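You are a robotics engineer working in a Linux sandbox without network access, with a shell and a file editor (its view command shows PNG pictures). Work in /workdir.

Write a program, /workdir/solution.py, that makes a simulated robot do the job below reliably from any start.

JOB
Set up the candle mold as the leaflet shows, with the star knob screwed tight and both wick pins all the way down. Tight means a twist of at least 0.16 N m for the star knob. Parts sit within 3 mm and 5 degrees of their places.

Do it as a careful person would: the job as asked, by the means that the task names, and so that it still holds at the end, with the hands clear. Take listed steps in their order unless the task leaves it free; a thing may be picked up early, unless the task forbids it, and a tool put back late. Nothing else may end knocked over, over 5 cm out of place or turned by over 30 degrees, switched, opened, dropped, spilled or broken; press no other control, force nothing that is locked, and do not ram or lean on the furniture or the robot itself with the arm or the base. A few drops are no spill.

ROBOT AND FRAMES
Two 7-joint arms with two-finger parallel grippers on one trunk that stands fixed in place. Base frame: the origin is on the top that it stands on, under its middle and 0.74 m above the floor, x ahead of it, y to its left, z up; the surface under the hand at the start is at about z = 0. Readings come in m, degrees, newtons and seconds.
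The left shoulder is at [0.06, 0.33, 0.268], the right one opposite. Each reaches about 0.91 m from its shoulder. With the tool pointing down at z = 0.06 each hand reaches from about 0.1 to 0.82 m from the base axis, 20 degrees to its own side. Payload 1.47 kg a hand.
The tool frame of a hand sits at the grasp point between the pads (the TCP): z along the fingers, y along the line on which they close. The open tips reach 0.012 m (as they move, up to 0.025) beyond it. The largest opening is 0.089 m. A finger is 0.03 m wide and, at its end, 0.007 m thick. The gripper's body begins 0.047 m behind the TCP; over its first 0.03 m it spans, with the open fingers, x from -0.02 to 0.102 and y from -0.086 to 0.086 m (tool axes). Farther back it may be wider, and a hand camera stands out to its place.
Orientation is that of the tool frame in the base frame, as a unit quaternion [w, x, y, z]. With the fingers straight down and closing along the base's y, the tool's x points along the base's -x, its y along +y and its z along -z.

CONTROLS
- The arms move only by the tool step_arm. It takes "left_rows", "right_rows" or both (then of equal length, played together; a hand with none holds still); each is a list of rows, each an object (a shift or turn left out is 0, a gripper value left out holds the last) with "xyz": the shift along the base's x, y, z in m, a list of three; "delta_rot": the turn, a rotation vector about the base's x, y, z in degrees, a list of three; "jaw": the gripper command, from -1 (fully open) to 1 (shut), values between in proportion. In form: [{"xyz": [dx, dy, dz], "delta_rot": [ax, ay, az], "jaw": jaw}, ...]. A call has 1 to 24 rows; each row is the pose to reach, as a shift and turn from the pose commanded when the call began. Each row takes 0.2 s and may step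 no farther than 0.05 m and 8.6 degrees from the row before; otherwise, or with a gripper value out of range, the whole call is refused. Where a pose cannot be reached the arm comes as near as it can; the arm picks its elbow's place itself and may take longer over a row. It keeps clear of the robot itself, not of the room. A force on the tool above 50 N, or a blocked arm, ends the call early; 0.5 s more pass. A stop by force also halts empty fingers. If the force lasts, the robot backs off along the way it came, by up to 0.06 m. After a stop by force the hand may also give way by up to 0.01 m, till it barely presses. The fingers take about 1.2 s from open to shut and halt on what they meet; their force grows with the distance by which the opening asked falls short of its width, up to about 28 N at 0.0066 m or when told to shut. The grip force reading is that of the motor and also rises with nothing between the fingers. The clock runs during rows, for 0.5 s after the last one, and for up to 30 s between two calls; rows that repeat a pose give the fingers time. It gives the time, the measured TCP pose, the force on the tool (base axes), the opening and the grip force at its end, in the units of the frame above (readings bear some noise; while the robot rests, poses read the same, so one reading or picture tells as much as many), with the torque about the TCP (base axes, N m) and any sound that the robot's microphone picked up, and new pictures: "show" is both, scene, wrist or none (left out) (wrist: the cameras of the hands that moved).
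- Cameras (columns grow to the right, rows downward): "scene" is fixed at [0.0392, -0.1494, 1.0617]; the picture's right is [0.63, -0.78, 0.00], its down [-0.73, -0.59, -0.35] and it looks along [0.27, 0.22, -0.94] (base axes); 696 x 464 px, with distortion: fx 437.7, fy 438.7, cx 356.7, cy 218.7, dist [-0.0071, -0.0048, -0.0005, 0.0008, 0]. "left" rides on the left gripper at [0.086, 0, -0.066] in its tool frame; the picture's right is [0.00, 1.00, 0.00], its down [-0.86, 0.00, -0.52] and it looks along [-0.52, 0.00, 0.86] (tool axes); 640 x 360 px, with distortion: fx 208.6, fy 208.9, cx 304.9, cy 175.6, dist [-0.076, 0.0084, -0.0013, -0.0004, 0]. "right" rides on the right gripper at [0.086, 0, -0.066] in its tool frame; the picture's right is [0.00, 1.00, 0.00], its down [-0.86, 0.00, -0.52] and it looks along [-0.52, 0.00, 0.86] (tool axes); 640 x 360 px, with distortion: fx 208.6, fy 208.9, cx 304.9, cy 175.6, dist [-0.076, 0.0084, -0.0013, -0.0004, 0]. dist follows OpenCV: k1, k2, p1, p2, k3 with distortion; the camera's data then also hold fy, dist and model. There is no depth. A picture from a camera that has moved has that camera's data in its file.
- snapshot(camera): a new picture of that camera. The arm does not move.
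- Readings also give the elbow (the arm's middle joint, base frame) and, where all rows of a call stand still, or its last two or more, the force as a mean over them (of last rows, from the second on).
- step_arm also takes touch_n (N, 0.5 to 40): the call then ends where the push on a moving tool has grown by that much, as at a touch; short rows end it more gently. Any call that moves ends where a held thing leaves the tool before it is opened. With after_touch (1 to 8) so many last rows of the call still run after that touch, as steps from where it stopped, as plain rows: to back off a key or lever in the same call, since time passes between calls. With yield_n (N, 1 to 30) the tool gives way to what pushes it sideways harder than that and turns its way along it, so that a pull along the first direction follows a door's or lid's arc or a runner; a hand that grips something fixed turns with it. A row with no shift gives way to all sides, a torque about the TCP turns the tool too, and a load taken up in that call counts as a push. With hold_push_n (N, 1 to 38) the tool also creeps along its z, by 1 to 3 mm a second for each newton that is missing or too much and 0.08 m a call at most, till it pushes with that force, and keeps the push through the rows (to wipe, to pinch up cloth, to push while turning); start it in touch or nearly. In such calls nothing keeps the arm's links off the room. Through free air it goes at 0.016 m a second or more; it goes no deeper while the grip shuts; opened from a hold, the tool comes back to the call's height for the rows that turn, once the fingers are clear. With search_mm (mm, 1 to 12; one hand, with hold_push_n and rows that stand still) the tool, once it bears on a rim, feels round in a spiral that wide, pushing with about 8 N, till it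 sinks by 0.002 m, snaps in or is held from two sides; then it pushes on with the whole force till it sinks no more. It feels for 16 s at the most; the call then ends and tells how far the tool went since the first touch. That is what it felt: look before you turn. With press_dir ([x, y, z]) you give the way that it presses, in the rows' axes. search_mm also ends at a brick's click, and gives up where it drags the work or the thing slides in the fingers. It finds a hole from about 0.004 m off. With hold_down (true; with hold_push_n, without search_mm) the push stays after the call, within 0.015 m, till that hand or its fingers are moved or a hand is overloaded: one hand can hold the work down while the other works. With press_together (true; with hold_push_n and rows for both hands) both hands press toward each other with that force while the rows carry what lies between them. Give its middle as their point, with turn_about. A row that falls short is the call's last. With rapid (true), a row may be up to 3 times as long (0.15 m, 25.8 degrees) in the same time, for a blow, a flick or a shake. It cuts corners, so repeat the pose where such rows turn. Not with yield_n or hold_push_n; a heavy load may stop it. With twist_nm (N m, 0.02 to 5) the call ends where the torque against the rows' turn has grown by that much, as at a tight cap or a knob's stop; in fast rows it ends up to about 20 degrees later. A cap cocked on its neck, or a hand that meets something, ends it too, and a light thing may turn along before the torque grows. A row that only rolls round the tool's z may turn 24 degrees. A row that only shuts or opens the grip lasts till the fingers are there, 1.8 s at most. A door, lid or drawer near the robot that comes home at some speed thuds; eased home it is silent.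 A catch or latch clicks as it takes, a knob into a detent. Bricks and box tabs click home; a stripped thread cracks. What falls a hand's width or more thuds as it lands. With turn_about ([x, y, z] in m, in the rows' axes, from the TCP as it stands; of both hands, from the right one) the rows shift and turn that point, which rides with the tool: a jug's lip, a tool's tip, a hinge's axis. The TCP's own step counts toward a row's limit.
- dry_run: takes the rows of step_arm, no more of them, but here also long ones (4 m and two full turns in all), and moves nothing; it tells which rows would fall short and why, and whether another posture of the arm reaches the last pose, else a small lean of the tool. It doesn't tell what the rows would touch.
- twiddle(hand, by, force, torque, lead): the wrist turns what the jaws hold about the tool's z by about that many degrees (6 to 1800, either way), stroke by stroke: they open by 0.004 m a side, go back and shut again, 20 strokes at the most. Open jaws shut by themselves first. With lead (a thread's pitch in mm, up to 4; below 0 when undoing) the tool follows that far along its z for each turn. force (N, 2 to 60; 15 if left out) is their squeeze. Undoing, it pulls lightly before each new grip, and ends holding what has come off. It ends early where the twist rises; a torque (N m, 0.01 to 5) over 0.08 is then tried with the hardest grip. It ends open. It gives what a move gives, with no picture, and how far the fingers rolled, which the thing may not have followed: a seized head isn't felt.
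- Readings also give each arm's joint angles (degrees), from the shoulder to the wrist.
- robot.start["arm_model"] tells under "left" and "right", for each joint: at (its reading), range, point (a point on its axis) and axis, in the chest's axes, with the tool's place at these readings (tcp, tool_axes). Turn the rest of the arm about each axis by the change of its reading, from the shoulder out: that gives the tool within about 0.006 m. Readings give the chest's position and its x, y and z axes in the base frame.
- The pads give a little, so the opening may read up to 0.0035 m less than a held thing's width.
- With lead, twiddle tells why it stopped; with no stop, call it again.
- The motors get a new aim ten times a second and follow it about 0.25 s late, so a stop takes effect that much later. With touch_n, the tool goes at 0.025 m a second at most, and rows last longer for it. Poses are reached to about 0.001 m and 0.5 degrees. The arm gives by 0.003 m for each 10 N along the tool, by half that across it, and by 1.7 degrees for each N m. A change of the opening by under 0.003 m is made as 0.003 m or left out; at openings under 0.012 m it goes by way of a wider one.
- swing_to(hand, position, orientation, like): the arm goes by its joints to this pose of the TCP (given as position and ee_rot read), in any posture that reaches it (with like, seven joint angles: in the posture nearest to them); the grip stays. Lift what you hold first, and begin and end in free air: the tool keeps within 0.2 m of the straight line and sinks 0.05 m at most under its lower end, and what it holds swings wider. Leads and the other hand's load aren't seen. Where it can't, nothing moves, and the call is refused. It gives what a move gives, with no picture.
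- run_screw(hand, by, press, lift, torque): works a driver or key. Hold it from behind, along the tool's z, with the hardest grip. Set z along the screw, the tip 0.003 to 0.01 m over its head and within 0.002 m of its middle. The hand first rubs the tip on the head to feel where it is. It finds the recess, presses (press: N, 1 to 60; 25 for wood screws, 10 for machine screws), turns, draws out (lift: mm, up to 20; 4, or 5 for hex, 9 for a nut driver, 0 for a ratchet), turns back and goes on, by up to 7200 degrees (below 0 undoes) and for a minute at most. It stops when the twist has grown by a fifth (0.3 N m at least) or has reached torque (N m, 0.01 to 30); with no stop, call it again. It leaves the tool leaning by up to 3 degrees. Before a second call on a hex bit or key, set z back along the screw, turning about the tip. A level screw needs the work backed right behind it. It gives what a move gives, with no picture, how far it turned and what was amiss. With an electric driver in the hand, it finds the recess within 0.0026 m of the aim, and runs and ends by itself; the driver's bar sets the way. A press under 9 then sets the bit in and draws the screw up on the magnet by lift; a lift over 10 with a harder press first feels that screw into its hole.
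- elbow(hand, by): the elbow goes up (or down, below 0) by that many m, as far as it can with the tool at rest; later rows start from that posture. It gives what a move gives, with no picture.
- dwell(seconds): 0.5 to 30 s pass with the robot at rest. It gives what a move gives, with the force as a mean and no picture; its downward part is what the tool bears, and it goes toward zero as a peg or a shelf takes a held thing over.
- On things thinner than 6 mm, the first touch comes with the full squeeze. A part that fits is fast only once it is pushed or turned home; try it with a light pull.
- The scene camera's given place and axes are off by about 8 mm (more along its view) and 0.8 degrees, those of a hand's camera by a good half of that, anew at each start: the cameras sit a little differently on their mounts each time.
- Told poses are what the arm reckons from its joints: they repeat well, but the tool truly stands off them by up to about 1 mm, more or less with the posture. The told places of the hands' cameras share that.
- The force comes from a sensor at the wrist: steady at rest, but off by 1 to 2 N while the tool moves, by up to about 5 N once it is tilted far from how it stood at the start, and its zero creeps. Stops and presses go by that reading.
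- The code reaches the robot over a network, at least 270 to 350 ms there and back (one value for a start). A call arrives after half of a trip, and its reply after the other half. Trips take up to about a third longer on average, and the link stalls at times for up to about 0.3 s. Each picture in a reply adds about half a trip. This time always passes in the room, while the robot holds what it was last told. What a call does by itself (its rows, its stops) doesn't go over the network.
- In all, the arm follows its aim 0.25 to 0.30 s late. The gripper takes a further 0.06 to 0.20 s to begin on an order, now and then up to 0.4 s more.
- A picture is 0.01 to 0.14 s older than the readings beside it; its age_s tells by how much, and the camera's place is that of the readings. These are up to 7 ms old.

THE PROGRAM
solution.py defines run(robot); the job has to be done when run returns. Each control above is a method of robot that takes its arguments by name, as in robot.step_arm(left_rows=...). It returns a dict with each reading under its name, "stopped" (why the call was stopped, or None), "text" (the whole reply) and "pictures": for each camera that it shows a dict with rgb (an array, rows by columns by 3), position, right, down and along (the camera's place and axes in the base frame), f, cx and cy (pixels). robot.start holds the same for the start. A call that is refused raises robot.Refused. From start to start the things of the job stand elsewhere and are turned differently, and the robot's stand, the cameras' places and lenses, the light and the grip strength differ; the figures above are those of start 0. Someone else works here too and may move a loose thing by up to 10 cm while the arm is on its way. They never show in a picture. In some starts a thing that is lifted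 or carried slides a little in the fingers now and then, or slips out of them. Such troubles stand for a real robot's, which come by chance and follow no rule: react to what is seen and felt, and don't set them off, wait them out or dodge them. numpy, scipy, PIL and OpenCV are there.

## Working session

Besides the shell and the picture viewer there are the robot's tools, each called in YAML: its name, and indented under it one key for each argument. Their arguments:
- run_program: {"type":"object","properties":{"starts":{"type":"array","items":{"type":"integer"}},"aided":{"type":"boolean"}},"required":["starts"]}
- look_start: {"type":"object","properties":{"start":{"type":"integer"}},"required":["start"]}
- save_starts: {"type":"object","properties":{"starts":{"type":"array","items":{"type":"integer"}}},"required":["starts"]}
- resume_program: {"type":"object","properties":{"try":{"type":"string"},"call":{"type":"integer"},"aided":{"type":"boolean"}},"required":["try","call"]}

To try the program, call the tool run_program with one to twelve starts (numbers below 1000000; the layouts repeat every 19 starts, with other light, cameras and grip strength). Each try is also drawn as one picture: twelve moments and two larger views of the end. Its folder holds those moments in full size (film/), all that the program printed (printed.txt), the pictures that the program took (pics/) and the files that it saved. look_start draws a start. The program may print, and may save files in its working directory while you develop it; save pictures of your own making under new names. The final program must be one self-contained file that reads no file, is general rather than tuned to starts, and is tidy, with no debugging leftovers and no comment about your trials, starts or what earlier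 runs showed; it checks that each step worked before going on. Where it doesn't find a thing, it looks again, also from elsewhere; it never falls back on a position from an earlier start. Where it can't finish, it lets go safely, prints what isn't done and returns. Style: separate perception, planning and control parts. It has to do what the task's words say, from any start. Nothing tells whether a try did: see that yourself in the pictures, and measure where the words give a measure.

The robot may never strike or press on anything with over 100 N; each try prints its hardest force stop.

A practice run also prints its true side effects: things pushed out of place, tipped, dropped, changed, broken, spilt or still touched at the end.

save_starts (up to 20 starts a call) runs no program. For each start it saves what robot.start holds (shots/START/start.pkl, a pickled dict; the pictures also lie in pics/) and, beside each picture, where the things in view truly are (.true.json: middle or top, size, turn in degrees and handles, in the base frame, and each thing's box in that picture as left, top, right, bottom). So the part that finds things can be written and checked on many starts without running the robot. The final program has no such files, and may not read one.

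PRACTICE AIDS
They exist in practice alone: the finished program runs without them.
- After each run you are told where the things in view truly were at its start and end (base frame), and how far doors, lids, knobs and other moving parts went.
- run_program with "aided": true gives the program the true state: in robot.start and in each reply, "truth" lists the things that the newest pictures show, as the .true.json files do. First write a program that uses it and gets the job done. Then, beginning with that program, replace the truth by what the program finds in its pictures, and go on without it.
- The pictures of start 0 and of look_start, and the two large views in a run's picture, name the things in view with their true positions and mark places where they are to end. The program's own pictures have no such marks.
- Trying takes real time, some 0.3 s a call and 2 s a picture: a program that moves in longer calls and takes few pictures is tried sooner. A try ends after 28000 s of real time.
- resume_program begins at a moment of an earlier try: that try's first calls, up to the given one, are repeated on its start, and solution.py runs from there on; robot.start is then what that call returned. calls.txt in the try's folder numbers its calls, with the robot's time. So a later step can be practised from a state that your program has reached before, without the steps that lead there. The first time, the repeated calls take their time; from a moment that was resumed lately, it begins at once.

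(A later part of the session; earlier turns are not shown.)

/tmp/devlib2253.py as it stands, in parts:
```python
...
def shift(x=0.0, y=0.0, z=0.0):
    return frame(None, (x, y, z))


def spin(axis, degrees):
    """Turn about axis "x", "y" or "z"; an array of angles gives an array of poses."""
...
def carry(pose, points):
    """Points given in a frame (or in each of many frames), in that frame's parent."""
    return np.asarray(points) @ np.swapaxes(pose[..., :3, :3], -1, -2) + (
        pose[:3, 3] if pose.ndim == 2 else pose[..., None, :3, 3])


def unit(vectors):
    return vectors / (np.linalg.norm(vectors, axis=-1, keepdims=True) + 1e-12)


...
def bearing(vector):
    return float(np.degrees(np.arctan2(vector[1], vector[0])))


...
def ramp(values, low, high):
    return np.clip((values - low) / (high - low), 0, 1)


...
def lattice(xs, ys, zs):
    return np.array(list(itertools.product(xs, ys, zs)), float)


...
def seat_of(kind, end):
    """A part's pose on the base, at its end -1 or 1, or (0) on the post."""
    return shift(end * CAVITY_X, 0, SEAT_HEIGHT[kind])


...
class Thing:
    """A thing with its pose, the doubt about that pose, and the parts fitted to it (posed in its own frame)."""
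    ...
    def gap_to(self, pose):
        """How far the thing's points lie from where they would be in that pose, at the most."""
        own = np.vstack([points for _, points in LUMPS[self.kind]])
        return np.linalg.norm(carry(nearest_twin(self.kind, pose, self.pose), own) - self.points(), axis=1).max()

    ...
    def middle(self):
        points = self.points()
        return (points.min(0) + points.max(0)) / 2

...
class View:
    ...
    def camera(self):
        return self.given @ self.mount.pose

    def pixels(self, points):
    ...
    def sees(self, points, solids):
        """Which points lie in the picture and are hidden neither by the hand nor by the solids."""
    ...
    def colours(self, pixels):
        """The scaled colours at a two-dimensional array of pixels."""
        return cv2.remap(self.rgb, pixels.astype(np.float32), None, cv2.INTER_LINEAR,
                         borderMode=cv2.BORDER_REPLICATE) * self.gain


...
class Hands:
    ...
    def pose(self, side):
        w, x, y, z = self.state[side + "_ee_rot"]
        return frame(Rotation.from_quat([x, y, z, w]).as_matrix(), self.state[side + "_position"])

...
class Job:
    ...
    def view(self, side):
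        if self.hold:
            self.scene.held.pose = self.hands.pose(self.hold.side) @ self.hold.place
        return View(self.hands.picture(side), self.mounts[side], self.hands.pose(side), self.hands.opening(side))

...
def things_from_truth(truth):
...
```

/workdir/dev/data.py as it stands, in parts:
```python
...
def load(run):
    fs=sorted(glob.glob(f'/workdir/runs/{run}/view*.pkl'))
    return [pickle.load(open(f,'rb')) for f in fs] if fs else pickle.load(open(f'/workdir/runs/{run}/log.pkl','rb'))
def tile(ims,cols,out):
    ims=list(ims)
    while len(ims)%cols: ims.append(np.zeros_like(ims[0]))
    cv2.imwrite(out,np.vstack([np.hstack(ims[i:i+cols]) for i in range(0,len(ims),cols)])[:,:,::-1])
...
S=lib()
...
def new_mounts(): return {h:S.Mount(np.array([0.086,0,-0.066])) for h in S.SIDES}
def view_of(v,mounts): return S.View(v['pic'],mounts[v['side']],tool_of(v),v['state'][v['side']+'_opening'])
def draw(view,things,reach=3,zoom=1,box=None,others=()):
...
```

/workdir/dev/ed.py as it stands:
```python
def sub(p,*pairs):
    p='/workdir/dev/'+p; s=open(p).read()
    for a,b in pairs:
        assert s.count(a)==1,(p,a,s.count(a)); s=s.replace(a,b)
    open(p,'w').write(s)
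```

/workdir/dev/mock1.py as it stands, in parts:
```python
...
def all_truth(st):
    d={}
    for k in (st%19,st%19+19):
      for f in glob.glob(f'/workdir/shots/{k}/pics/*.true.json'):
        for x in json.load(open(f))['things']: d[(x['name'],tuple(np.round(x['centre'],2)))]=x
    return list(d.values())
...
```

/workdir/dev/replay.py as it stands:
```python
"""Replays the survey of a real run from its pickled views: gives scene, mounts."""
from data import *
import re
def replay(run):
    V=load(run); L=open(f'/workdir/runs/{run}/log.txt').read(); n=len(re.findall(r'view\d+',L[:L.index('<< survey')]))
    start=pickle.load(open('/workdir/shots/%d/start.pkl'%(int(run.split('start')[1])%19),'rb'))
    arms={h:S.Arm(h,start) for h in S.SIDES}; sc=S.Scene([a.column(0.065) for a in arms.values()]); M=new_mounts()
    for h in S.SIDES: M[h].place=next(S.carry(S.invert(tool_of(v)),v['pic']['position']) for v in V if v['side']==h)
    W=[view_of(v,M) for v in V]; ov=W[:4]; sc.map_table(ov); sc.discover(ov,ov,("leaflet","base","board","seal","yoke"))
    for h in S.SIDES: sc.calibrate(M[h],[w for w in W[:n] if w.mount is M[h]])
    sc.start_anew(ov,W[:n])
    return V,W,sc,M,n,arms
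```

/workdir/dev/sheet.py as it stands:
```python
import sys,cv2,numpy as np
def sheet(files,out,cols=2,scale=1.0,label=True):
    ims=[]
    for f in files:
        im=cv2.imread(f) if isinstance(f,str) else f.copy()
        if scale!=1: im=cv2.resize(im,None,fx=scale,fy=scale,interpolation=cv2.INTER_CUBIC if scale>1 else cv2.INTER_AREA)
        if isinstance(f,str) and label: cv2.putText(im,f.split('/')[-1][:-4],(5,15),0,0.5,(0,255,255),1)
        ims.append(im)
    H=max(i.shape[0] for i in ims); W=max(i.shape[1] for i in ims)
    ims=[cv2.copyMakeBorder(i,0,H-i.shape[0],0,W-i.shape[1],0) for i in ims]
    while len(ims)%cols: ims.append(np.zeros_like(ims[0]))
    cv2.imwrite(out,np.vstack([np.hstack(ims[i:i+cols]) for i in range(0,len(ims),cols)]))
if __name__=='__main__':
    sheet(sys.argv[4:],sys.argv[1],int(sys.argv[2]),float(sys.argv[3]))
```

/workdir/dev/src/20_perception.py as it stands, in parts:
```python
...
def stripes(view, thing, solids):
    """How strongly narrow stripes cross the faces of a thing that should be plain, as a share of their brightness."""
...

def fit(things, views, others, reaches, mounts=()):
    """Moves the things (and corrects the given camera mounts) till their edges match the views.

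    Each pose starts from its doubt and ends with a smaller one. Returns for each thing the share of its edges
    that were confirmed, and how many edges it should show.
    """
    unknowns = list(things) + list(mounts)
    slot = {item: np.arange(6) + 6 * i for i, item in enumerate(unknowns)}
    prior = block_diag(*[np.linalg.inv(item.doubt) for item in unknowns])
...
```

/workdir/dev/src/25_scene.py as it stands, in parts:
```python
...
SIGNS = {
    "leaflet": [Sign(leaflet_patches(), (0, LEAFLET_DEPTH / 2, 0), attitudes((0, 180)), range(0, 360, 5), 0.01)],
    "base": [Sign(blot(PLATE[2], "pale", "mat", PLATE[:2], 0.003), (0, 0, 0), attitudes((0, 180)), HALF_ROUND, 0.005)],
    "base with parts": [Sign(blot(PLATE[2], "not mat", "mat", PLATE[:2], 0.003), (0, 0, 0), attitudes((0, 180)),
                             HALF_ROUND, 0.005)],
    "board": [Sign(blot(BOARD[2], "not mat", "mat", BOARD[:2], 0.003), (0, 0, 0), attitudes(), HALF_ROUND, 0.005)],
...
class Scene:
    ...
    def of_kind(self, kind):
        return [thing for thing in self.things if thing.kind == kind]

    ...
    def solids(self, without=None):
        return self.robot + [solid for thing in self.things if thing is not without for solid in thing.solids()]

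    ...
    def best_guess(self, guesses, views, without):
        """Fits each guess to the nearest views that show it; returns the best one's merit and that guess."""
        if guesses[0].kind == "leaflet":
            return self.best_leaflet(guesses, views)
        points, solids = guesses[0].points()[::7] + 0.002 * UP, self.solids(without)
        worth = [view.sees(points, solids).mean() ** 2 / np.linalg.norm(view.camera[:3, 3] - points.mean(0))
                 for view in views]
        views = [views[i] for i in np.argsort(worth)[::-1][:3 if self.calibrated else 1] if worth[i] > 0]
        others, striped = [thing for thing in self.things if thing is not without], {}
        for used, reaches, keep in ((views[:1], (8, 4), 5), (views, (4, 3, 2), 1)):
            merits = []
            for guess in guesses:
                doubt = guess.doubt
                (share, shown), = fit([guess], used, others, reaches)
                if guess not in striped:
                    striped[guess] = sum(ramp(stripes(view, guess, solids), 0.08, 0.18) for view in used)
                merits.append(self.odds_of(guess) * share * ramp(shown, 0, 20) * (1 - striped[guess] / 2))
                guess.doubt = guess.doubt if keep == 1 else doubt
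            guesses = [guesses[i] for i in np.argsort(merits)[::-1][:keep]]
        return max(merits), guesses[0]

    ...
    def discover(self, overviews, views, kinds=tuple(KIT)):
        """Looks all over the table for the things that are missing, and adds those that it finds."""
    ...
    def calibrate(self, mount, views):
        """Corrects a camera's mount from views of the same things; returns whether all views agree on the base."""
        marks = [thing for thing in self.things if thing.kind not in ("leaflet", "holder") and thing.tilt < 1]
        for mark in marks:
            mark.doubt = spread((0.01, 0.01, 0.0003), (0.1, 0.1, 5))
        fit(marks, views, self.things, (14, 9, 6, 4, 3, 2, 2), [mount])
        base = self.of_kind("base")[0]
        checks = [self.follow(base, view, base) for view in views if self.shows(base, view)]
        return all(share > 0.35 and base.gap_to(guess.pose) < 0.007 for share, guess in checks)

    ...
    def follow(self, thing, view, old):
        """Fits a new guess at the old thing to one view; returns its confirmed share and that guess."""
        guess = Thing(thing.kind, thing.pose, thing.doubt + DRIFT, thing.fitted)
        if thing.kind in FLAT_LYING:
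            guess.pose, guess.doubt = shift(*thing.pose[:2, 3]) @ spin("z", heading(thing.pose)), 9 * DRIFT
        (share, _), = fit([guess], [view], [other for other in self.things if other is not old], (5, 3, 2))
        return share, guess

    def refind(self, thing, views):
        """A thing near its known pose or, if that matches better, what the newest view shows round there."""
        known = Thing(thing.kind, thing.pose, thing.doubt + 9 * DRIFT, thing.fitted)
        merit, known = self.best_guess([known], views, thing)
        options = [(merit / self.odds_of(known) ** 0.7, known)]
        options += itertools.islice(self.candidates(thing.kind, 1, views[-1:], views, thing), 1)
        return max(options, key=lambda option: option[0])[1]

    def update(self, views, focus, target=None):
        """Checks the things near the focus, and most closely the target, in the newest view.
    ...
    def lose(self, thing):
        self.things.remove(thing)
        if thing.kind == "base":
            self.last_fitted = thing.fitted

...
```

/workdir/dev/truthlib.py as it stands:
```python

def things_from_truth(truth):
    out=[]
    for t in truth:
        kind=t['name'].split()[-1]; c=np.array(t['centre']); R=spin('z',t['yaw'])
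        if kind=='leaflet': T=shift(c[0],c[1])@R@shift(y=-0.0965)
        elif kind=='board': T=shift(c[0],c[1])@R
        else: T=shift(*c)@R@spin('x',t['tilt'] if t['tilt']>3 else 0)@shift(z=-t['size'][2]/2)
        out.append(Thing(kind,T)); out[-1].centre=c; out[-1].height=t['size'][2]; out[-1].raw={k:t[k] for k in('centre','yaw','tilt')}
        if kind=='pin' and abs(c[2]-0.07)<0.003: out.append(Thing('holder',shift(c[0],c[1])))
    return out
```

```bash
cd /workdir; grep -n "take (\|!!" runs/025_start102/log.txt | cut -c1-150; awk '/take \(.tu:r10/{f=1} /take \(.yo:r-30/{if(f)exit} f' runs/025_start102/log.txt | cut -c1-170 | head -150
```

```text
30:>> take ('yo:r30*', 11.5)
59:>> take ('yo:r-30*', 12.4)
92:>> take ('se:l10', 3.4)
140:>> take ('se:l0', 9.9)
190:>> take ('tu:l0', 0.6)
236:>> take ('tu:r10', 1.2)
254:!! check_hold Moved the tube slipped out
255:!! take Moved the tube slipped out
261:>> take ('tu:l-30', 7.0)
267:!! look_at Moved things at the tube are not as they were
268:!! take Moved things at the tube are not as they were
271:>> take ('tu:r90*', 7.7)
277:!! look_at Moved things at the tube are not as they were
278:!! take Moved things at the tube are not as they were
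281:>> take ('tu:l-20', 5.2)
287:!! look_at Moved things at the tube are not as they were
288:!! take Moved things at the tube are not as they were
290:!! fetch Stuck no way was found to take the tube
295:>> take ('tu:l-30', 7.0)
341:>> take ('yo:r-30*', 11.0)
372:>> take ('yo:r-30', 5.5)
419:>> take ('kn:l0', 1.3)
481:>> take ('pi:l0', 1.3)
531:>> take ('pi:r0', 1.4)
>> take ('tu:r10', 1.2)
   c132 t328 step_ r 1x jaw=-0.5  -> [200.5, -599.5, 400.0] F[0.0, 0.1, 0.1] Tz0.0 op67.0/0 
   c133 t332 swing l   -> [200.0, 600.1, 400.2] F[0.0, 0.1, 0.0] Tz0.0 op66.2/0 
   c134 t335 swing r   -> [466.3, -266.8, 425.6] F[0.0, 0.1, 0.1] Tz-0.01 op67.0/0 
   c135 t337 swing r   -> [267.1, 360.1, 174.5] F[-0.1, 0.2, -0.1] Tz-0.01 op67.0/0 
>> look_at 
   c136 view40
<< look_at ('tube', None, 0.77)
   c137 t340 step_ r 2x xyz=[0.0, 0.0, -48.7]  -> [267.3, 361.0, 125.2] F[0.1, 0.1, 0.1] Tz0.02 op67.0/0 
>> look_at 
   c138 view41
<< look_at ('tube', None, 0.71)
   c139 t344 step_ r 6x xyz=[-2.5, 9.7, -38.7] delta_rot=[-0.14, -0.02, 0.04] {'touch_n': 5} -> [265.4, 371.0, 87.4] F[0.0, -0.2, 0.2] Tz0.01 op67.0/0 
   c140 t346 step_ r 1x jaw=1.0  -> [265.4, 371.0, 87.7] F[0.1, -0.3, 0.2] Tz0.01 op49.0/22 
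   c141 t348 step_ r 4x xyz=[0.0, 0.0, 136.1] delta_rot=[0.14, 0.02, -0.04]  -> [265.3, 371.2, 223.1] F[0.3, 0.1, 0.0] Tz0.01 op0.0/12 stopped in row 4 (right hand): the 
   c142 t349 step_ r 1x xyz=[-0.3, -0.1, 0.6] delta_rot=[-0.24, -0.06, 0.07]  -> [265.2, 371.2, 223.1] F[0.3, 0.0, 0.0] Tz0.01 op0.0/13 
   c143 view42
>> check_hold 
!! check_hold Moved the tube slipped out
!! take Moved the tube slipped out
   c144 t352 step_ r 1x jaw=-0.5  -> [265.3, 371.1, 224.0] F[0.2, -0.1, 0.1] Tz0.0 op67.0/0 
>> search 
   c145 view43
>> fetch 
<< fetch 174
>> take ('tu:l-30', 7.0)
   c146 t382 swing r   -> [465.2, -254.9, 425.3] F[0.3, 0.1, 0.2] Tz0.0 op67.0/0 
   c147 t384 swing r   -> [200.3, -598.8, 400.1] F[0.3, -0.1, 0.2] Tz-0.01 op67.0/0 
   c148 t389 swing l   -> [268.3, 418.1, 175.3] F[1.7, -0.8, -0.3] Tz-0.21 op66.2/0 
>> look_at 
   c149 view44
!! look_at Moved things at the tube are not as they were
!! take Moved things at the tube are not as they were
>> fetch 
<< fetch 199
>> take ('tu:r90*', 7.7)
   c150 t418 swing l   -> [199.6, 600.4, 400.2] F[-0.1, 0.1, -0.2] Tz-0.01 op66.2/0 
   c151 t422 swing r   -> [466.7, -273.4, 425.5] F[0.0, -0.1, -0.5] Tz0.0 op67.0/0 
   c152 t425 swing r   -> [222.3, 224.7, 174.8] F[0.1, 0.0, 0.1] Tz0.0 op67.0/0 
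>> look_at 
   c153 view45
!! look_at Moved things at the tube are not as they were
!! take Moved things at the tube are not as they were
>> fetch 
<< fetch 213
>> take ('tu:l-20', 5.2)
   c154 t442 swing r   -> [468.3, -274.4, 425.6] F[0.0, 0.4, 0.0] Tz0.0 op67.0/0 
   c155 t445 swing r   -> [200.7, -599.7, 399.5] F[0.2, 0.2, 0.1] Tz-0.01 op67.0/0 
   c156 t449 swing l   -> [273.5, 414.9, 174.8] F[2.1, -0.7, -0.2] Tz-0.22 op66.2/0 
>> look_at 
   c157 view46
!! look_at Moved things at the tube are not as they were
!! take Moved things at the tube are not as they were
>> fetch 
!! fetch Stuck no way was found to take the tube
>> search 
   c158 view47
>> fetch 
<< fetch 441
>> take ('tu:l-30', 7.0)
   c159 t512 swing l   -> [277.9, 421.6, 175.0] F[1.7, -0.7, -0.1] Tz-0.2 op66.2/0 
>> look_at 
   c160 view48
<< look_at ('tube', None, 0.35)
   c161 t515 step_ l 4x xyz=[0.0, 0.0, -122.6]  -> [277.3, 421.6, 51.7] F[1.7, -0.5, -0.3] Tz-0.17 op66.2/0 
>> look_at 
   c162 view49
<< look_at ('tube', None, 0.45)
   c163 t519 step_ l 7x xyz=[-30.0, -16.3, -14.6] delta_rot=[1.2, -3.17, 0.16] {'touch_n': 5} -> [248.1, 405.0, 37.8] F[1.7, -0.6, -0.1] Tz-0.17 op66.2/0 
   c164 t521 step_ l 1x jaw=1.0  -> [247.6, 405.2, 38.0] F[1.4, -0.5, 0.0] Tz-0.18 op49.0/23 
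   c165 t523 step_ l 5x xyz=[0.0, 0.0, 140.8] delta_rot=[-1.2, 3.17, -0.16]  -> [247.4, 405.4, 178.8] F[1.9, -0.7, -1.3] Tz-0.21 op49.0/22 
   c166 view50
>> check_hold 
<< check_hold (None, [0.42, 0.42, 0.45, 0.39])
>> deliver 
   c167 t528 swing l   -> [292.4, 342.1, 267.7] F[1.2, -0.8, -0.2] Tz-0.09 op49.0/23 
   c168 t530 swing l   -> [233.8, 156.3, 236.5] F[0.1, -0.5, 0.3] Tz-0.03 op49.0/22 
>> insert 
>> sight 
>> look_at 
   c169 view51
>> check_hold 
<< check_hold (None, [0.32, 0.37, 0.27, 0.27])
<< look_at ('base', None, 0.69)
<< sight ([233.2, 157.3, 111.0], [41.4, 0.5, 81.2])
   c170 t533 step_ l 8x xyz=[-0.7, 0.5, -107.1] delta_rot=[0.21, -0.09, 0.22]  -> [233.4, 157.5, 128.8] F[0.3, -0.6, 0.4] Tz-0.02 op48.2/22 
>> sight 
>> look_at 
   c171 view52
>> check_hold 
<< check_hold (None, [0.36, 0.45, 0.46, 0.46])
<< look_at ('base', None, 0.52)
<< sight ([233.3, 157.1, 112.4], [41.7, -0.3, 82.3])
   c172 t535 step_ l 1x xyz=[0.1, -0.2, -5.6] delta_rot=[-0.18, 0.03, -0.09]  -> [233.6, 157.1, 123.5] F[0.4, -0.6, 0.5] Tz-0.02 op48.2/22 
>> lower 
   c173 t539 step_ l 14x xyz=[0.0, 0.0, -13.1] {'touch_n': 3} -> [233.5, 157.4, 110.4] F[0.5, -0.8, 1.6] Tz-0.02 op48.2/22 stopped in row 14 (left hand): the force on the
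   c174 t541 step_ l 3x xyz=[0.0, 0.0, 0.0] {'hold_push_n': 5} -> [233.6, 157.3, 110.2] F[0.2, -0.6, 4.2] Tz-0.02 op48.2/22 
<< lower -2.2
   c175 t542 step_ l 1x jaw=-0.5  -> [233.5, 157.2, 108.9] F[0.4, -0.6, 1.1] Tz-0.02 op67.0/0 
   c176 t543 step_ l 2x xyz=[15.7, -12.5, 34.6]  -> [248.8, 145.5, 143.7] F[0.4, -0.5, 1.0] Tz-0.02 op67.0/0 
   c177 view53
report tube 0.57 [0.4, -0.0, -0.9] 0.6
   c178 t545 step_ l 1x xyz=[0.3, -0.1, 31.5] delta_rot=[-0.38, -0.13, 0.01]  -> [249.3, 145.1, 175.0] F[0.1, -0.5, 1.1] Tz-0.03 op67.0/0 
>> fetch 
<< fetch 464
```

```bash
cd /workdir/dev; cat s5.py; export OMP_NUM_THREADS=1; python3 s5.py 025_start102 43 44 45 46 47 48
```

```text
from data import *
V=load(sys.argv[1]); tile([cv2.putText(V[int(i)-1]['pic']['rgb'].copy(),i,(5,20),0,0.7,(255,0,0),2) for i in sys.argv[2:]],2,'/tmp/a.png')
```

View /tmp/a.png

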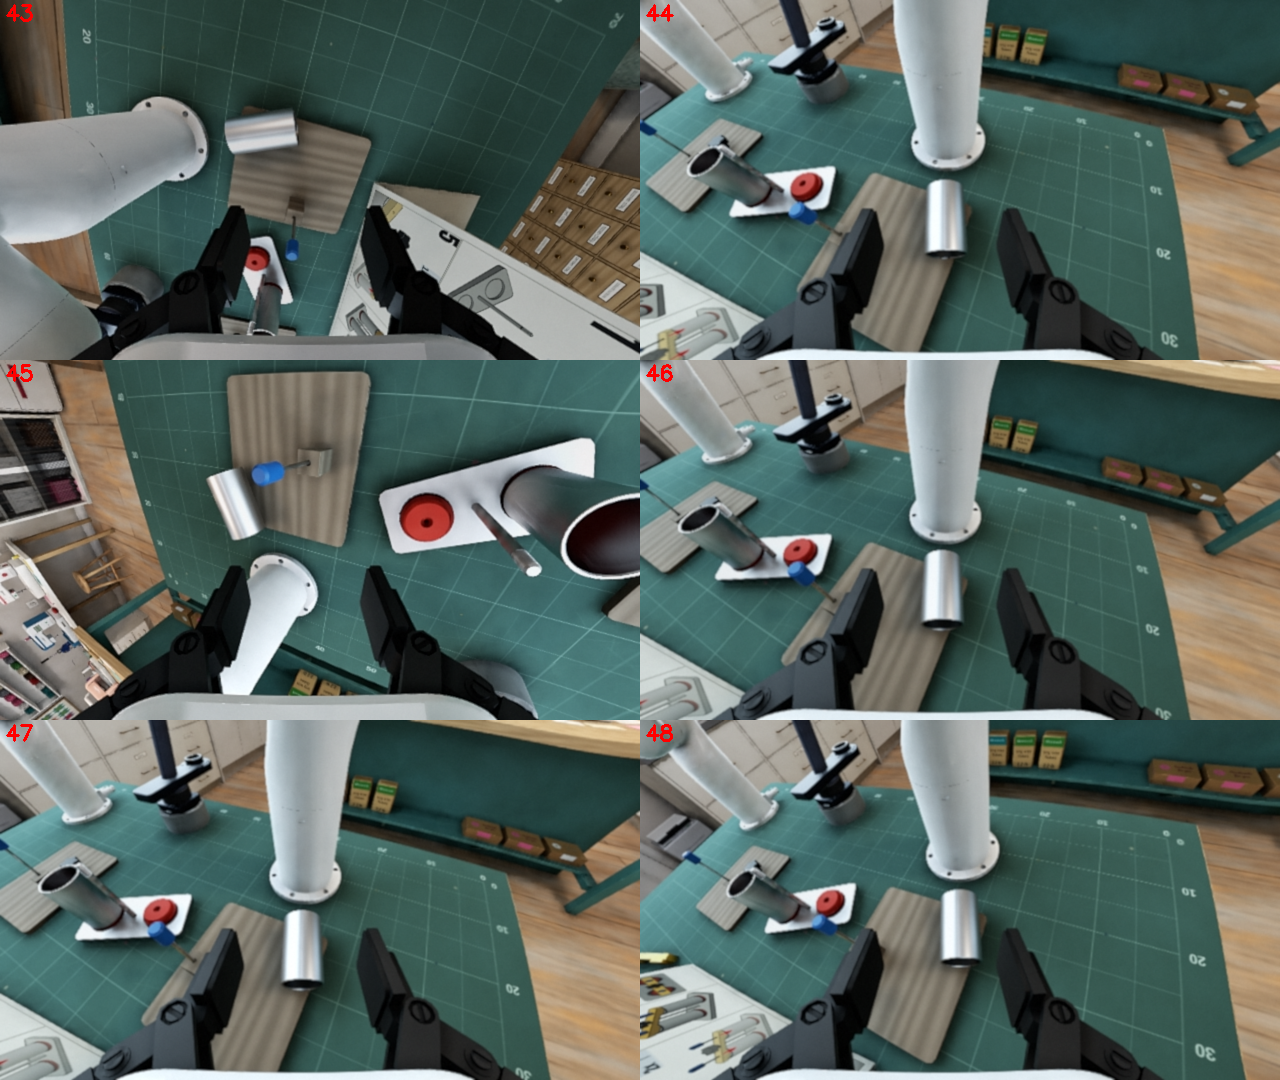

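```bash
cd /workdir/dev; cat > t6.py <<'E'
from replay import *
V,W,sc,M,n,arms=replay('025_start102')
mold=sc.of_kind('base')[0]
for k in ('seal','tube','yoke'):
    for t in sc.of_kind(k): sc.things.remove(t)
w=W[44]
mold.fitted=[S.Thing('seal',S.seat_of('seal',e)) for e in (-1,1)]
e=-1 if S.carry(mold.pose,[-0.045,0,0])[1]<0.12 else 1
mold.fitted.append(S.Thing('tube',S.seat_of('tube',e)))
def show(tag): print(tag,[(t.kind,t.middle.round(4),round(t.tilt,1),round(S.bearing(t.pose[:3,2]))) for t in sc.of_kind('tube')])
ims=[]
def pic(i): ims.append(draw(W[i-1],sc.of_kind('tube'),3,2,(np.array([0.2,0.38,0.03]),160,90),sc.things))
sc.discover([W[42]],[W[42]],['tube']); show('43'); pic(43)
for i in (44,45,46):
    t=sc.of_kind('tube')[0]; print(sc.update([W[i-1]],t.middle,t)); show(str(i)); pic(i)
for t in sc.of_kind('tube'): sc.lose(t)
sc.discover([W[46]],[W[46]],['tube']); show('47'); pic(47)
t=sc.of_kind('tube')[0]; print(sc.update([W[47]],t.middle,t)); show('48');  print(sc.update([W[47],W[48]],t.middle,t)); show('49'); pic(49)
tile(ims,2,'/tmp/a.png')
E
export OMP_NUM_THREADS=1; python3 t6.py
```

```text
43 [('tube', array([0.2022, 0.3889, 0.0326]), 93.7, 22)]
0.12166666325262986
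44 [('tube', array([0.227 , 0.2857, 0.0319]), 93.2, -178)]
0.11828052427674372
45 [('tube', array([0.2049, 0.3859, 0.0341]), 89.5, 23)]
0.11992309398087879
46 [('tube', array([0.2303, 0.2852, 0.0321]), 87.4, 2)]
47 [('tube', array([0.2022, 0.3846, 0.0317]), 92.3, 23)]
0.002347004595754498
48 [('tube', array([0.2015, 0.3867, 0.0318]), 92.6, 23)]
0.005027316595794435
49 [('tube', array([0.2037, 0.3855, 0.0326]), 88.9, 23)]
```

View /tmp/a.png

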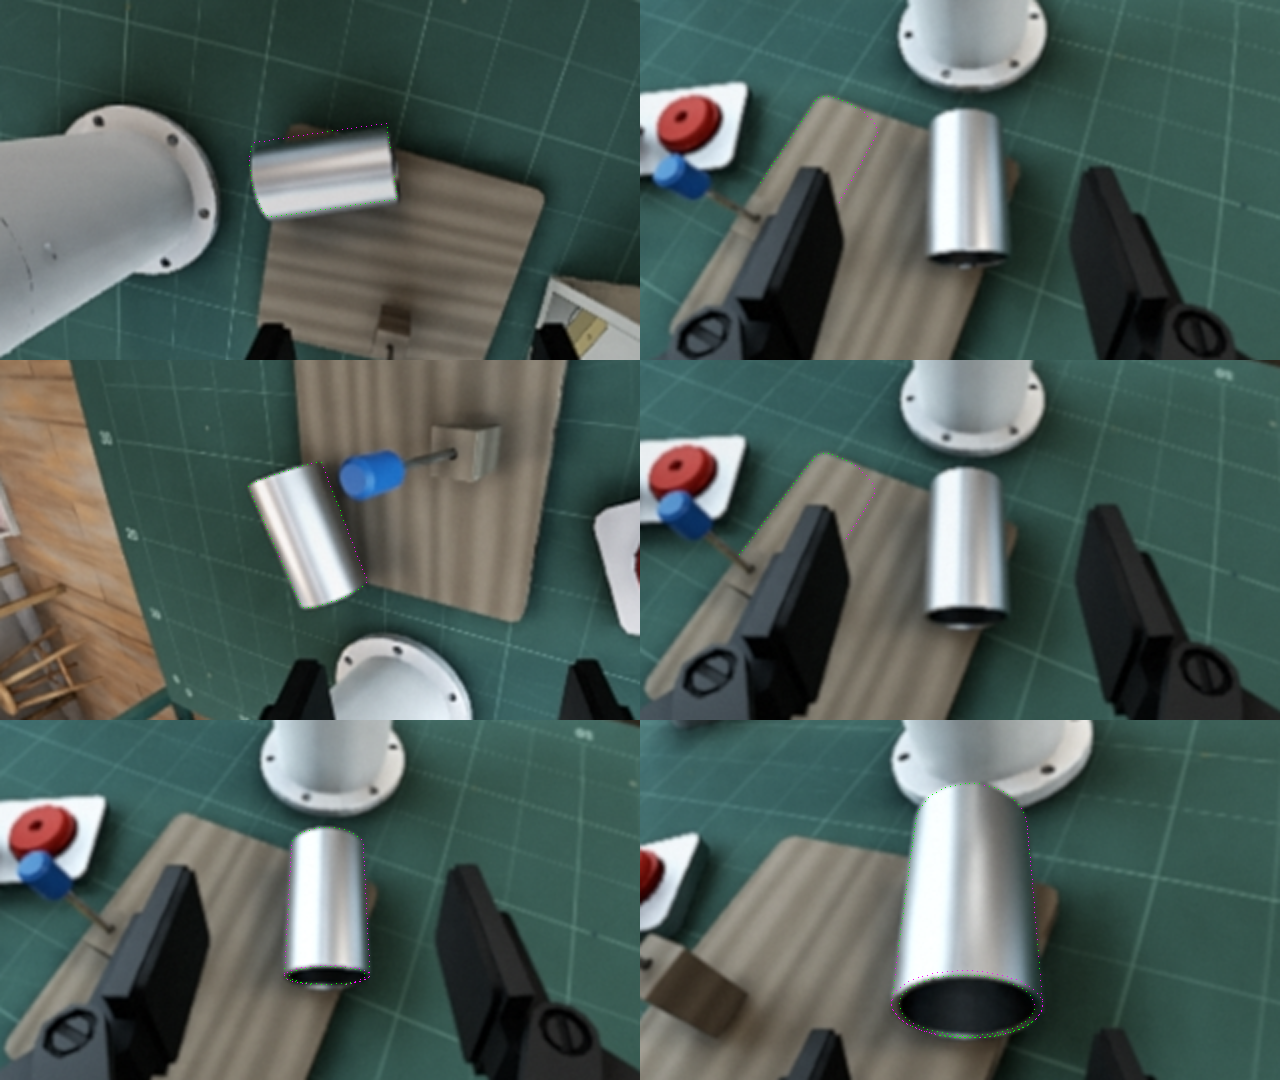

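```bash
cd /workdir/dev; cat > t7.py <<'E'
from replay import *
V,W,sc,M,n,arms=replay('025_start102')
mold=sc.of_kind('base')[0]
for k in ('seal','tube','yoke'):
    for t in sc.of_kind(k): sc.things.remove(t)
mold.fitted=[S.Thing('seal',S.seat_of('seal',e)) for e in (-1,1)]
e=-1 if S.carry(mold.pose,[-0.045,0,0])[1]<0.12 else 1
mold.fitted.append(S.Thing('tube',S.seat_of('tube',e)))
sc.discover([W[42]],[W[42]],['tube']); t=sc.of_kind('tube')[0]
bg=sc.best_guess
def spy(g,v,w):
    m,x=bg(g,v,w); print('     guess',round(m,2),x.middle.round(3),round(x.tilt)); return m,x
sc.best_guess=spy
sg=S.sightings
def spy2(views,sign,*a):
    for p,m in sg(views,sign,*a): print('   sign',S.SIGNS['tube'].index(sign) if any(sign is s for s in S.SIGNS['tube']) else '',p[:2,3].round(3),round(m,2)); yield p,m
S.SIGNS['tube']=list(S.SIGNS['tube'])
def spy2(views,sign,*a):
    for p,m in sg(views,sign,*a): print('   sign',[s is sign for s in S.SIGNS['tube']].index(True),p[:2,3].round(3),round(m,2)); yield p,m
S.sightings=spy2
for i in (44,45,46,48,49):
    print(i); r=sc.refind(t,[W[i-1]]); print('  ->',r.middle.round(3), sc.follow(r,W[i-1],t)[0])
w=W[43]
for name,p in (('board',[0.23,0.29,0.009]),('board2',[0.3,0.35,0.009]),('tube',[0.203,0.386,0.057]),('tube',[0.2,0.395,0.054]),('tube',[0.206,0.376,0.054])):
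    c=w.colours(w.pixels(np.array([p]))[None])[0,0]; top=c.max()+0.08; print(name,c,(c[1]-c[0])/top,(c[1]-c[2])/top)
E
export OMP_NUM_THREADS=1; python3 t7.py
```

```text
44
     guess 0.19 [0.201 0.387 0.032] 96
   sign 0 [0.258 0.409] 0.19
     guess 0.06 [0.259 0.406 0.051] 0
   sign 1 [0.218 0.281] 0.73
     guess 0.38 [0.227 0.286 0.032] 92
   sign 1 [0.122 0.357] 0.66
     guess 0.14 [0.123 0.354 0.024] 94
   sign 1 [0.198 0.385] 0.58
     guess 0.2 [0.197 0.384 0.023] 96
   sign 2 [0.122 0.353] 0.88
     guess 0.12 [0.118 0.354 0.024] 93
   sign 2 [0.202 0.385] 0.86
     guess 0.19 [0.201 0.388 0.032] 96
   sign 2 [0.222 0.277] 0.84
     guess 0.23 [0.227 0.286 0.032] 84
  -> [0.227 0.286 0.032] 0.4232520613671472
45
     guess 0.44 [0.204 0.387 0.033] 90
   sign 0 [0.25  0.313] 0.38
     guess 0.09 [0.246 0.311 0.051] 0
   sign 0 [0.222 0.297] 0.14
     guess 0.12 [0.227 0.294 0.051] 0
   sign 1 [0.122 0.297] 0.81
     guess 0.12 [0.128 0.292 0.024] 86
   sign 1 [0.198 0.397] 0.74
     guess 0.28 [0.198 0.403 0.033] 82
   sign 1 [0.302 0.361] 0.56
     guess 0.29 [0.302 0.357 0.033] 88
   sign 2 [0.13  0.305] 0.86
     guess 0.16 [0.128 0.305 0.024] 89
   sign 2 [0.106 0.273] 0.78
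     guess 0.23 [0.1   0.27  0.024] 94
   sign 2 [0.202 0.385] 0.75
     guess 0.27 [0.204 0.39  0.033] 88
  -> [0.204 0.387 0.033] 0.4877988474663476
46
     guess 0.29 [0.202 0.388 0.033] 95
   sign 0 [0.262 0.409] 0.21
     guess 0.05 [0.265 0.406 0.051] 0
   sign 1 [0.122 0.357] 0.67
     guess 0.11 [0.114 0.355 0.024] 91
   sign 1 [0.218 0.277] 0.62
     guess 0.34 [0.226 0.285 0.032] 88
   sign 1 [0.198 0.385] 0.59
     guess 0.29 [0.202 0.384 0.032] 92
   sign 2 [0.126 0.349] 0.88
     guess 0.15 [0.118 0.345 0.024] 88
   sign 2 [0.202 0.385] 0.85
     guess 0.27 [0.202 0.385 0.032] 92
   sign 2 [0.222 0.273] 0.73
     guess 0.12 [0.231 0.281 0.033] 83
  -> [0.202 0.388 0.033] 0.32928277528685507
48
     guess 0.19 [0.202 0.387 0.032] 95
   sign 0 [0.254 0.409] 0.18
     guess 0.05 [0.255 0.408 0.051] 0
   sign 1 [0.118 0.365] 0.68
     guess 0.11 [0.115 0.361 0.024] 92
   sign 1 [0.218 0.285] 0.65
     guess 0.26 [0.225 0.288 0.032] 87
   sign 1 [0.198 0.385] 0.57
     guess 0.32 [0.202 0.387 0.032] 94
   sign 2 [0.122 0.353] 0.87
     guess 0.13 [0.118 0.351 0.024] 90
   sign 2 [0.202 0.385] 0.84
     guess 0.32 [0.202 0.387 0.033] 94
   sign 2 [0.222 0.281] 0.74
     guess 0.3 [0.228 0.288 0.032] 87
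  -> [0.202 0.387 0.033] 0.3553151456112515
49
     guess 0.41 [0.204 0.386 0.033] 89
   sign 0 [0.166 0.265] 0.44
     guess 0.04 [0.167 0.267 0.051] 0
   sign 0 [0.274 0.465] 0.4
     guess 0.01 [0.275 0.465 0.042] 0
   sign 0 [0.298 0.417] 0.33
     guess 0.05 [0.299 0.418 0.051] 0
   sign 1 [0.13  0.365] 0.71
     guess 0.07 [0.126 0.364 0.024] 90
   sign 1 [0.234 0.305] 0.52
     guess 0.14 [0.235 0.299 0.032] 93
   sign 1 [0.242 0.401] 0.49
     guess 0.03 [0.24  0.398 0.032] 86
   sign 2 [0.134 0.361] 0.72
     guess 0.06 [0.132 0.362 0.024] 99
   sign 2 [0.198 0.381] 0.69
     guess 0.41 [0.204 0.386 0.033] 89
   sign 2 [0.106 0.389] 0.67
     guess 0.05 [0.1   0.386 0.024] 97
  -> [0.204 0.386 0.033] 0.4544510793559777
board [0.4207 0.4066 0.3567] -0.028201465 0.099670954
board2 [1.3175 1.2308 1.1506] -0.062061336 0.05736453
tube [2.015  2.0769 2.2322] 0.026781363 -0.06714283
tube [2.0814 2.0549 2.1056] -0.012117272 -0.023177719
tube [2.7568 2.7912 2.934 ] 0.011420936 -0.04738738
```

```bash
cd /workdir/dev; cat > t8.py <<'E'
from mock1 import all_truth
from data import *
rows=[]
for run in sorted(r.split('/')[-1] for r in glob.glob('/workdir/runs/02[1-5]*')):
    st=int(run.split('start')[1]); fs=sorted(glob.glob(f'/workdir/runs/{run}/view*.pkl'))[:10]
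    if len(fs)<10: continue
    V=[pickle.load(open(f,'rb')) for f in fs]; M=new_mounts(); T=S.things_from_truth(all_truth(st)); W=[view_of(v,M) for v in V]
    out={'board':[],'tube':[]}
    for w in W:
        for t in T:
            sol=[s for o in T if o is not t and np.linalg.norm(o.middle-t.middle)>0.005 for s in o.solids()]
            if t.kind=='board': P=S.carry(t.pose,S.lattice(np.arange(-0.06,0.061,0.01),np.arange(-0.06,0.061,0.01),(0.009,)))
            elif t.kind=='tube' and t.tilt>45 and t.tilt<135:
                ax=t.pose[:3,2]; s=S.unit(np.cross(ax,w.camera[:3,3]-t.middle)); P=np.array([t.middle+a*ax+b*s for a in np.linspace(-0.02,0.02,5) for b in np.linspace(-0.013,0.013,7)])
            else: continue
            P=P[w.sees(P,sol)]
            if len(P)>20:
                c=w.colours(w.pixels(P)[None])[0]; top=c.max(1)+0.08; out[t.kind].append([np.median((c[:,1]-c[:,0])/top),np.median((c[:,0]-c[:,2])/top),np.median(top)])
    f=lambda a: ' '.join('%.2f..%.2f'%(x.min(),x.max()) for x in np.array(a).T) if a else '-'
    print(run,st%19,'board',f(out['board']),'| tube',f(out['tube']),flush=True)
E
export OMP_NUM_THREADS=1; python3 t8.py
```

```text
021_start52 14 board -0.11..-0.02 0.08..0.23 0.94..1.75 | tube -0.00..0.18 -0.16..0.02 0.82..1.98
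021_start53 15 board -0.11..-0.02 0.09..0.23 0.94..1.71 | tube -0.05..0.03 -0.03..0.07 1.96..3.09
021_start54 16 board -0.03..-0.00 0.07..0.12 1.15..1.37 | tube -
021_start55 17 board -0.17..-0.02 0.09..0.28 0.96..1.77 | tube -0.02..-0.01 -0.00..0.01 2.26..2.70
021_start56 18 board -0.10..-0.01 0.05..0.22 0.34..1.64 | tube -
021_start57 0 board -0.12..-0.01 0.08..0.24 0.98..1.75 | tube -0.01..0.07 -0.09..0.03 1.40..2.25
021_start58 1 board -0.10..-0.01 0.07..0.22 0.90..1.41 | tube -
021_start59 2 board -0.08..-0.02 0.09..0.20 1.03..1.51 | tube -
021_start60 3 board -0.13..-0.01 0.07..0.24 1.18..1.67 | tube -0.01..0.02 -0.03..0.01 1.81..2.39
021_start61 4 board -0.13..-0.02 0.08..0.24 1.09..1.85 | tube 0.03..0.09 -0.06..-0.02 0.78..1.01
021_start62 5 board -0.02..0.01 0.06..0.10 1.21..1.42 | tube -
021_start63 6 board -0.10..-0.05 0.16..0.21 1.04..1.41 | tube -
022_start60 3 board -0.12..-0.01 0.05..0.24 1.42..1.88 | tube 0.35..0.36 -0.34..-0.33 1.37..1.60
023_start60 3 board -0.09..-0.01 0.07..0.21 1.39..1.71 | tube 0.32..0.35 -0.34..-0.29 1.41..1.58
024_start64 7 board -0.10..-0.02 0.10..0.24 0.98..1.53 | tube -
024_start65 8 board -0.10..-0.03 0.08..0.21 1.04..1.87 | tube 0.01..0.04 -0.06..-0.01 1.48..2.19
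024_start66 9 board -0.15..-0.01 0.08..0.25 1.05..1.68 | tube -
024_start67 10 board -0.11..-0.02 0.09..0.23 0.84..1.63 | tube -0.03..0.04 -0.04..0.04 1.80..2.89
024_start68 11 board -0.13..-0.02 0.10..0.25 1.05..1.59 | tube -
024_start70 13 board -0.12..-0.02 0.09..0.23 1.08..1.74 | tube -
024_start71 14 board -0.11..-0.03 0.10..0.23 0.97..1.76 | tube -0.04..0.06 -0.09..0.07 1.42..2.40
024_start72 15 board -0.12..-0.02 0.09..0.25 0.98..1.74 | tube -0.03..0.03 -0.04..0.04 1.90..2.42
024_start73 16 board -0.03..-0.00 0.07..0.12 1.16..1.40 | tube -
024_start74 17 board -0.13..0.01 0.07..0.25 0.95..1.80 | tube -0.03..-0.01 0.03..0.06 2.40..2.61
024_start75 18 board -0.11..-0.05 0.11..0.23 0.93..1.76 | tube -
024_start76 0 board -0.12..-0.01 0.09..0.26 1.03..1.71 | tube -0.03..0.06 -0.06..0.08 1.17..2.41
025_start100 5 board -0.03..0.02 0.04..0.11 1.28..1.36 | tube -
025_start101 6 board -0.11..-0.05 0.17..0.23 1.04..1.42 | tube -
025_start102 7 board -0.12..-0.03 0.11..0.25 0.90..1.51 | tube -
025_start103 8 board -0.14..-0.04 0.10..0.26 1.07..1.92 | tube -0.01..0.04 -0.06..0.03 1.41..2.04
025_start104 9 board -0.09..-0.03 0.10..0.21 1.10..1.61 | tube -
025_start105 10 board -0.11..-0.02 0.10..0.23 0.96..1.74 | tube -0.04..-0.00 0.02..0.05 1.75..2.54
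025_start106 11 board -0.13..-0.01 0.10..0.25 1.01..1.58 | tube -
025_start108 13 board -0.13..-0.01 0.08..0.24 1.00..1.97 | tube -
025_start109 14 board -0.11..-0.03 0.08..0.23 0.91..1.74 | tube -0.04..0.02 -0.05..0.07 1.32..2.85
025_start110 15 board -0.10..-0.01 0.08..0.22 1.03..1.67 | tube -0.00..0.04 -0.06..0.02 2.03..2.52
025_start111 16 board -0.05..-0.01 0.08..0.13 1.20..1.34 | tube -
025_start112 17 board -0.14..-0.02 0.10..0.26 1.10..1.82 | tube -0.04..-0.00 0.04..0.09 2.30..2.33
```

```bash
cd /workdir/dev; cat > t9.py <<'E'
from mock1 import all_truth
from data import *
rng=np.random.default_rng(0)
def gloss(view,thing,solids):
    axis=thing.pose[:3,2]; across=S.unit(np.cross(axis,view.camera[:3,3]-thing.middle))
    points=thing.middle+np.linspace(-0.018,0.018,19)[:,None]*across
    if view.sees(points+0.03*S.UP*0,solids).mean()<0.9: return None
    light=np.median([view.colours(view.pixels(points+a*axis)[None])[0].sum(1) for a in (-0.015,0,0.015)],0)
    return 1-light.min()/light.max()
B=[];Tb=[]
for run in sorted(r.split('/')[-1] for r in glob.glob('/workdir/runs/02[145]*')):
    st=int(run.split('start')[1]); fs=sorted(glob.glob(f'/workdir/runs/{run}/view*.pkl'))[:10]
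    if len(fs)<10: continue
    V=[pickle.load(open(f,'rb')) for f in fs]; M=new_mounts(); T=S.things_from_truth(all_truth(st)); W=[view_of(v,M) for v in V]; tb=[]
    for w in W:
        for t in T:
            sol=[s for o in T if o is not t and np.linalg.norm(o.middle-t.middle)>0.005 for s in o.solids()]
            if t.kind=='board':
                for _ in range(3):
                    p=S.carry(t.pose,[rng.uniform(-0.05,0.05),rng.uniform(-0.05,0.05),0.012]); u=S.Thing('tube',S.shift(*p)@S.spin('z',rng.uniform(0,180))@S.spin('y',90)@S.shift(z=-0.042)); g=gloss(w,u,sol)
                    if g is not None: B.append(g)
            elif t.kind=='tube' and 45<t.tilt<135:
                g=gloss(w,t,sol)
                if g is not None: Tb.append(g); tb.append(g)
    if tb: print(run,np.round(sorted(tb),2))
print(np.percentile(B,[5,25,50,75,90,95]),np.percentile(Tb,[0,2,5,10,25,50]))
E
export OMP_NUM_THREADS=1; python3 t9.py
```

```text
021_start52 [0.56 0.63 0.71 0.82 0.85 0.94 0.99]
021_start53 [0.39 0.51 0.62 0.73 0.74]
021_start55 [0.67 0.68 0.72]
021_start57 [0.05 0.25 0.57 0.65 0.73 0.78]
021_start60 [0.38 0.5  0.64 0.65]
021_start61 [0.84 0.92 0.94 0.94]
024_start65 [0.46 0.48 0.6  0.67 0.7  0.7 ]
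024_start67 [0.24 0.43 0.65 0.73]
024_start71 [0.47 0.48 0.53 0.71 0.71 0.84 0.86]
024_start72 [0.23 0.28 0.56 0.76 0.78]
024_start74 [0.67 0.69 0.73]
024_start76 [0.18 0.57 0.58 0.69 0.77 0.84]
025_start103 [0.57 0.64 0.64 0.69 0.69 0.72]
025_start105 [0.23 0.33 0.53 0.73]
025_start109 [0.43 0.48 0.49 0.66 0.7  0.71 0.75]
025_start110 [0.17 0.56 0.63 0.64 0.72]
025_start112 [0.53 0.59 0.6 ]
[0.0771 0.1289 0.1878 0.2795 0.3883 0.5088] [0.0463 0.1774 0.2319 0.3509 0.526  0.6507]
```

```bash
cd /workdir/dev; python3 - <<'E'
from ed import sub
sub('src/20_perception.py',('''def fit(things, views, others, reaches, mounts=()):''','''def wooden(view, thing, solids):
    """How clearly a guess at a lying tube shows the hue of the boards instead: from 0 to 1."""
    if thing.kind != "tube" or abs(thing.tilt - 90) > 30:
        return 0.0
    points = carry(thing.pose, lattice((-0.008, 0.008), (-0.008, 0.008), np.arange(0.015, 0.07, 0.005)))
    red, _, blue = view.colours(view.pixels(points)[None])[0].T
    hues = ((red - blue) / (red + 0.08))[view.sees(points, solids)]
    return ramp(np.median(hues), 0.06, 0.12) if len(hues) else 0.0


def fit(things, views, others, reaches, mounts=()):'''))
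sub('src/25_scene.py',('others, striped = [','others, flaws = ['),('''                if guess not in striped:
                    striped[guess] = sum(ramp(stripes(view, guess, solids), 0.08, 0.18) for view in used)
''','''                if guess not in flaws:
                    flaws[guess] = sum(ramp(stripes(view, guess, solids), 0.08, 0.18) + wooden(view, guess, solids)
                                       for view in used)
'''),('(1 - striped[guess] / 2)','(1 - flaws[guess] / 2)'),('base.gap_to(guess.pose) < 0.007','base.gap_to(guess.pose) < 0.009'))
E
export OMP_NUM_THREADS=1; python3 t6.py; cat p7.py | head -40; grep -n "no free way" -B14 /workdir/runs/025_start105/log.txt | cut -c1-230 | head -80
```

```text
43 [('tube', array([0.2022, 0.3889, 0.0326]), 93.7, 22)]
0.003373423154612594
44 [('tube', array([0.2012, 0.3874, 0.0319]), 95.8, 23)]
0.005440828395315963
45 [('tube', array([0.2032, 0.387 , 0.0325]), 92.1, 26)]
0.005251236115114133
46 [('tube', array([0.2014, 0.3869, 0.0324]), 92.2, 21)]
47 [('tube', array([0.2022, 0.3846, 0.0317]), 92.3, 23)]
0.002347004595754498
48 [('tube', array([0.2015, 0.3867, 0.0318]), 92.6, 23)]
0.005027316595794435
49 [('tube', array([0.2037, 0.3855, 0.0326]), 88.9, 23)]
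from data import *
import time
COL=[S.drum(0.065,0,0.33).at(S.shift(0.06,y)) for y in(-0.33,0.33)]
def report(sc,truth,kinds=S.KIT):
    T=[t for t in S.things_from_truth(truth) if t.kind!='holder']; out=''
    for k in kinds:
        for t in [t for t in T if t.kind==k]:
            c=[u for u in sc.things if u.kind==k]
            cen=lambda u:S.carry(u.pose,[0,0,t.height/2]) if k not in('leaflet','board') else u.pose[:3,3]
            ref=t.centre if k not in('leaflet','board') else t.pose[:3,3]
            if not c: out+=f' {k}:MISSING'; continue
            u=min(c,key=lambda u:np.linalg.norm(cen(u)-ref)); e=np.linalg.norm(cen(u)-ref)*1000; dt=u.tilt-t.raw['tilt']
            out+=f' {k[:2]}:{e:.1f}'+(f'/T{u.tilt:.0f}vs{t.raw["tilt"]}' if abs(dt)>4 or t.raw['tilt']>4 else '')
    return out
def truth_of(cal):
    tr={}
    for v in cal:
        for t in v['truth']: tr[(t['name'],tuple(t['centre']))]=t
    return list(tr.values())
def survey(r,verbose=True):
    L=load(r); M=new_mounts(); cal=[v for v in L if v['tag'] in('survey','cal')]; sc=S.Scene(COL); over=[]; allv=[]
    over=[view_of(v,M) for v in cal if v['tag']=='survey']; allv=over[:]; t0=time.time()
    sc.map_table(over); sc.discover(over,over,('leaflet','base','board','seal','yoke'))
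    if verbose: print(r,'raw %.1fs'%(time.time()-t0),report(sc,truth_of(cal),('leaflet','base')),end='')
    for h in ('left','right'):
        C=[view_of(v,M) for v in cal if v['side']==h and v['tag']=='cal']; allv+=C
        ok=sc.calibrate(M[h],[o for o in over if o.mount is M[h]]+C)
        if verbose: print('  ',h,ok,(M[h].pose[:3,3]*1000).round(1),end='')
    if verbose: print()
    t0=time.time(); sc.things=[]; sc.calibrated=True; sc.map_table(over); sc.discover(over,allv)
    if verbose: print('     %.1fs'%(time.time()-t0),report(sc,truth_of(cal),('leaflet','tube','pin','knob')),flush=True)
    return L,M,sc
if __name__=='__main__':
    for r in sys.argv[1:] or RUNS+['010_start5','010_start7']: survey(r)
368-   c188 t525 step_ r 1x jaw=1.0  -> [170.2, -190.8, 45.1] F[-0.1, 0.2, 0.5] Tz0.01 op32.0/28 
369-   c189 t527 step_ r 4x xyz=[0.0, 0.0, 136.4] delta_rot=[-0.01, -0.0, 0.06]  -> [170.2, -190.6, 180.9] F[-0.2, 0.0, -0.1] Tz0.02 op32.0/28 
370-   c190 view56
371->> check_hold 
372-<< check_hold (None, [0.61, 0.62, 0.63, 0.65])
373->> deliver 
374-   REFUSED swing_to it found no way there; nothing moved
375-   REFUSED swing_to it found no way there; nothing moved
376-   REFUSED swing_to it found no way there; nothing moved
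377-   REFUSED swing_to it found no way there; nothing moved
378-   REFUSED swing_to it found no way there; nothing moved
379-   REFUSED swing_to it found no way there; nothing moved
380-   REFUSED swing_to it found no way there; nothing moved
381-   REFUSED swing_to it found no way there; nothing moved
382:!! deliver Barred no free way was found for the right arm
383->> deliver 
384->> set_down 
385-   REFUSED swing_to it found no way there; nothing moved
386-   REFUSED swing_to it found no way there; nothing moved
387-   REFUSED swing_to it found no way there; nothing moved
388-   REFUSED swing_to it found no way there; nothing moved
389-   c191 t537 swing r   -> [343.5, -84.6, 281.1] F[-0.4, 0.2, -0.2] Tz-0.04 op32.0/28 
390-   REFUSED swing_to it found no way there; nothing moved
391-   REFUSED swing_to it found no way there; nothing moved
392-   REFUSED swing_to it found no way there; nothing moved
393-   c192 t540 swing r   -> [438.5, -76.7, 390.5] F[-0.3, 0.4, -0.5] Tz-0.07 op32.0/28 
394-   REFUSED swing_to it found no way there; nothing moved
395:!! set_down Barred no free way was found for the right arm
396:!! deliver Barred no free way was found for the right arm
```

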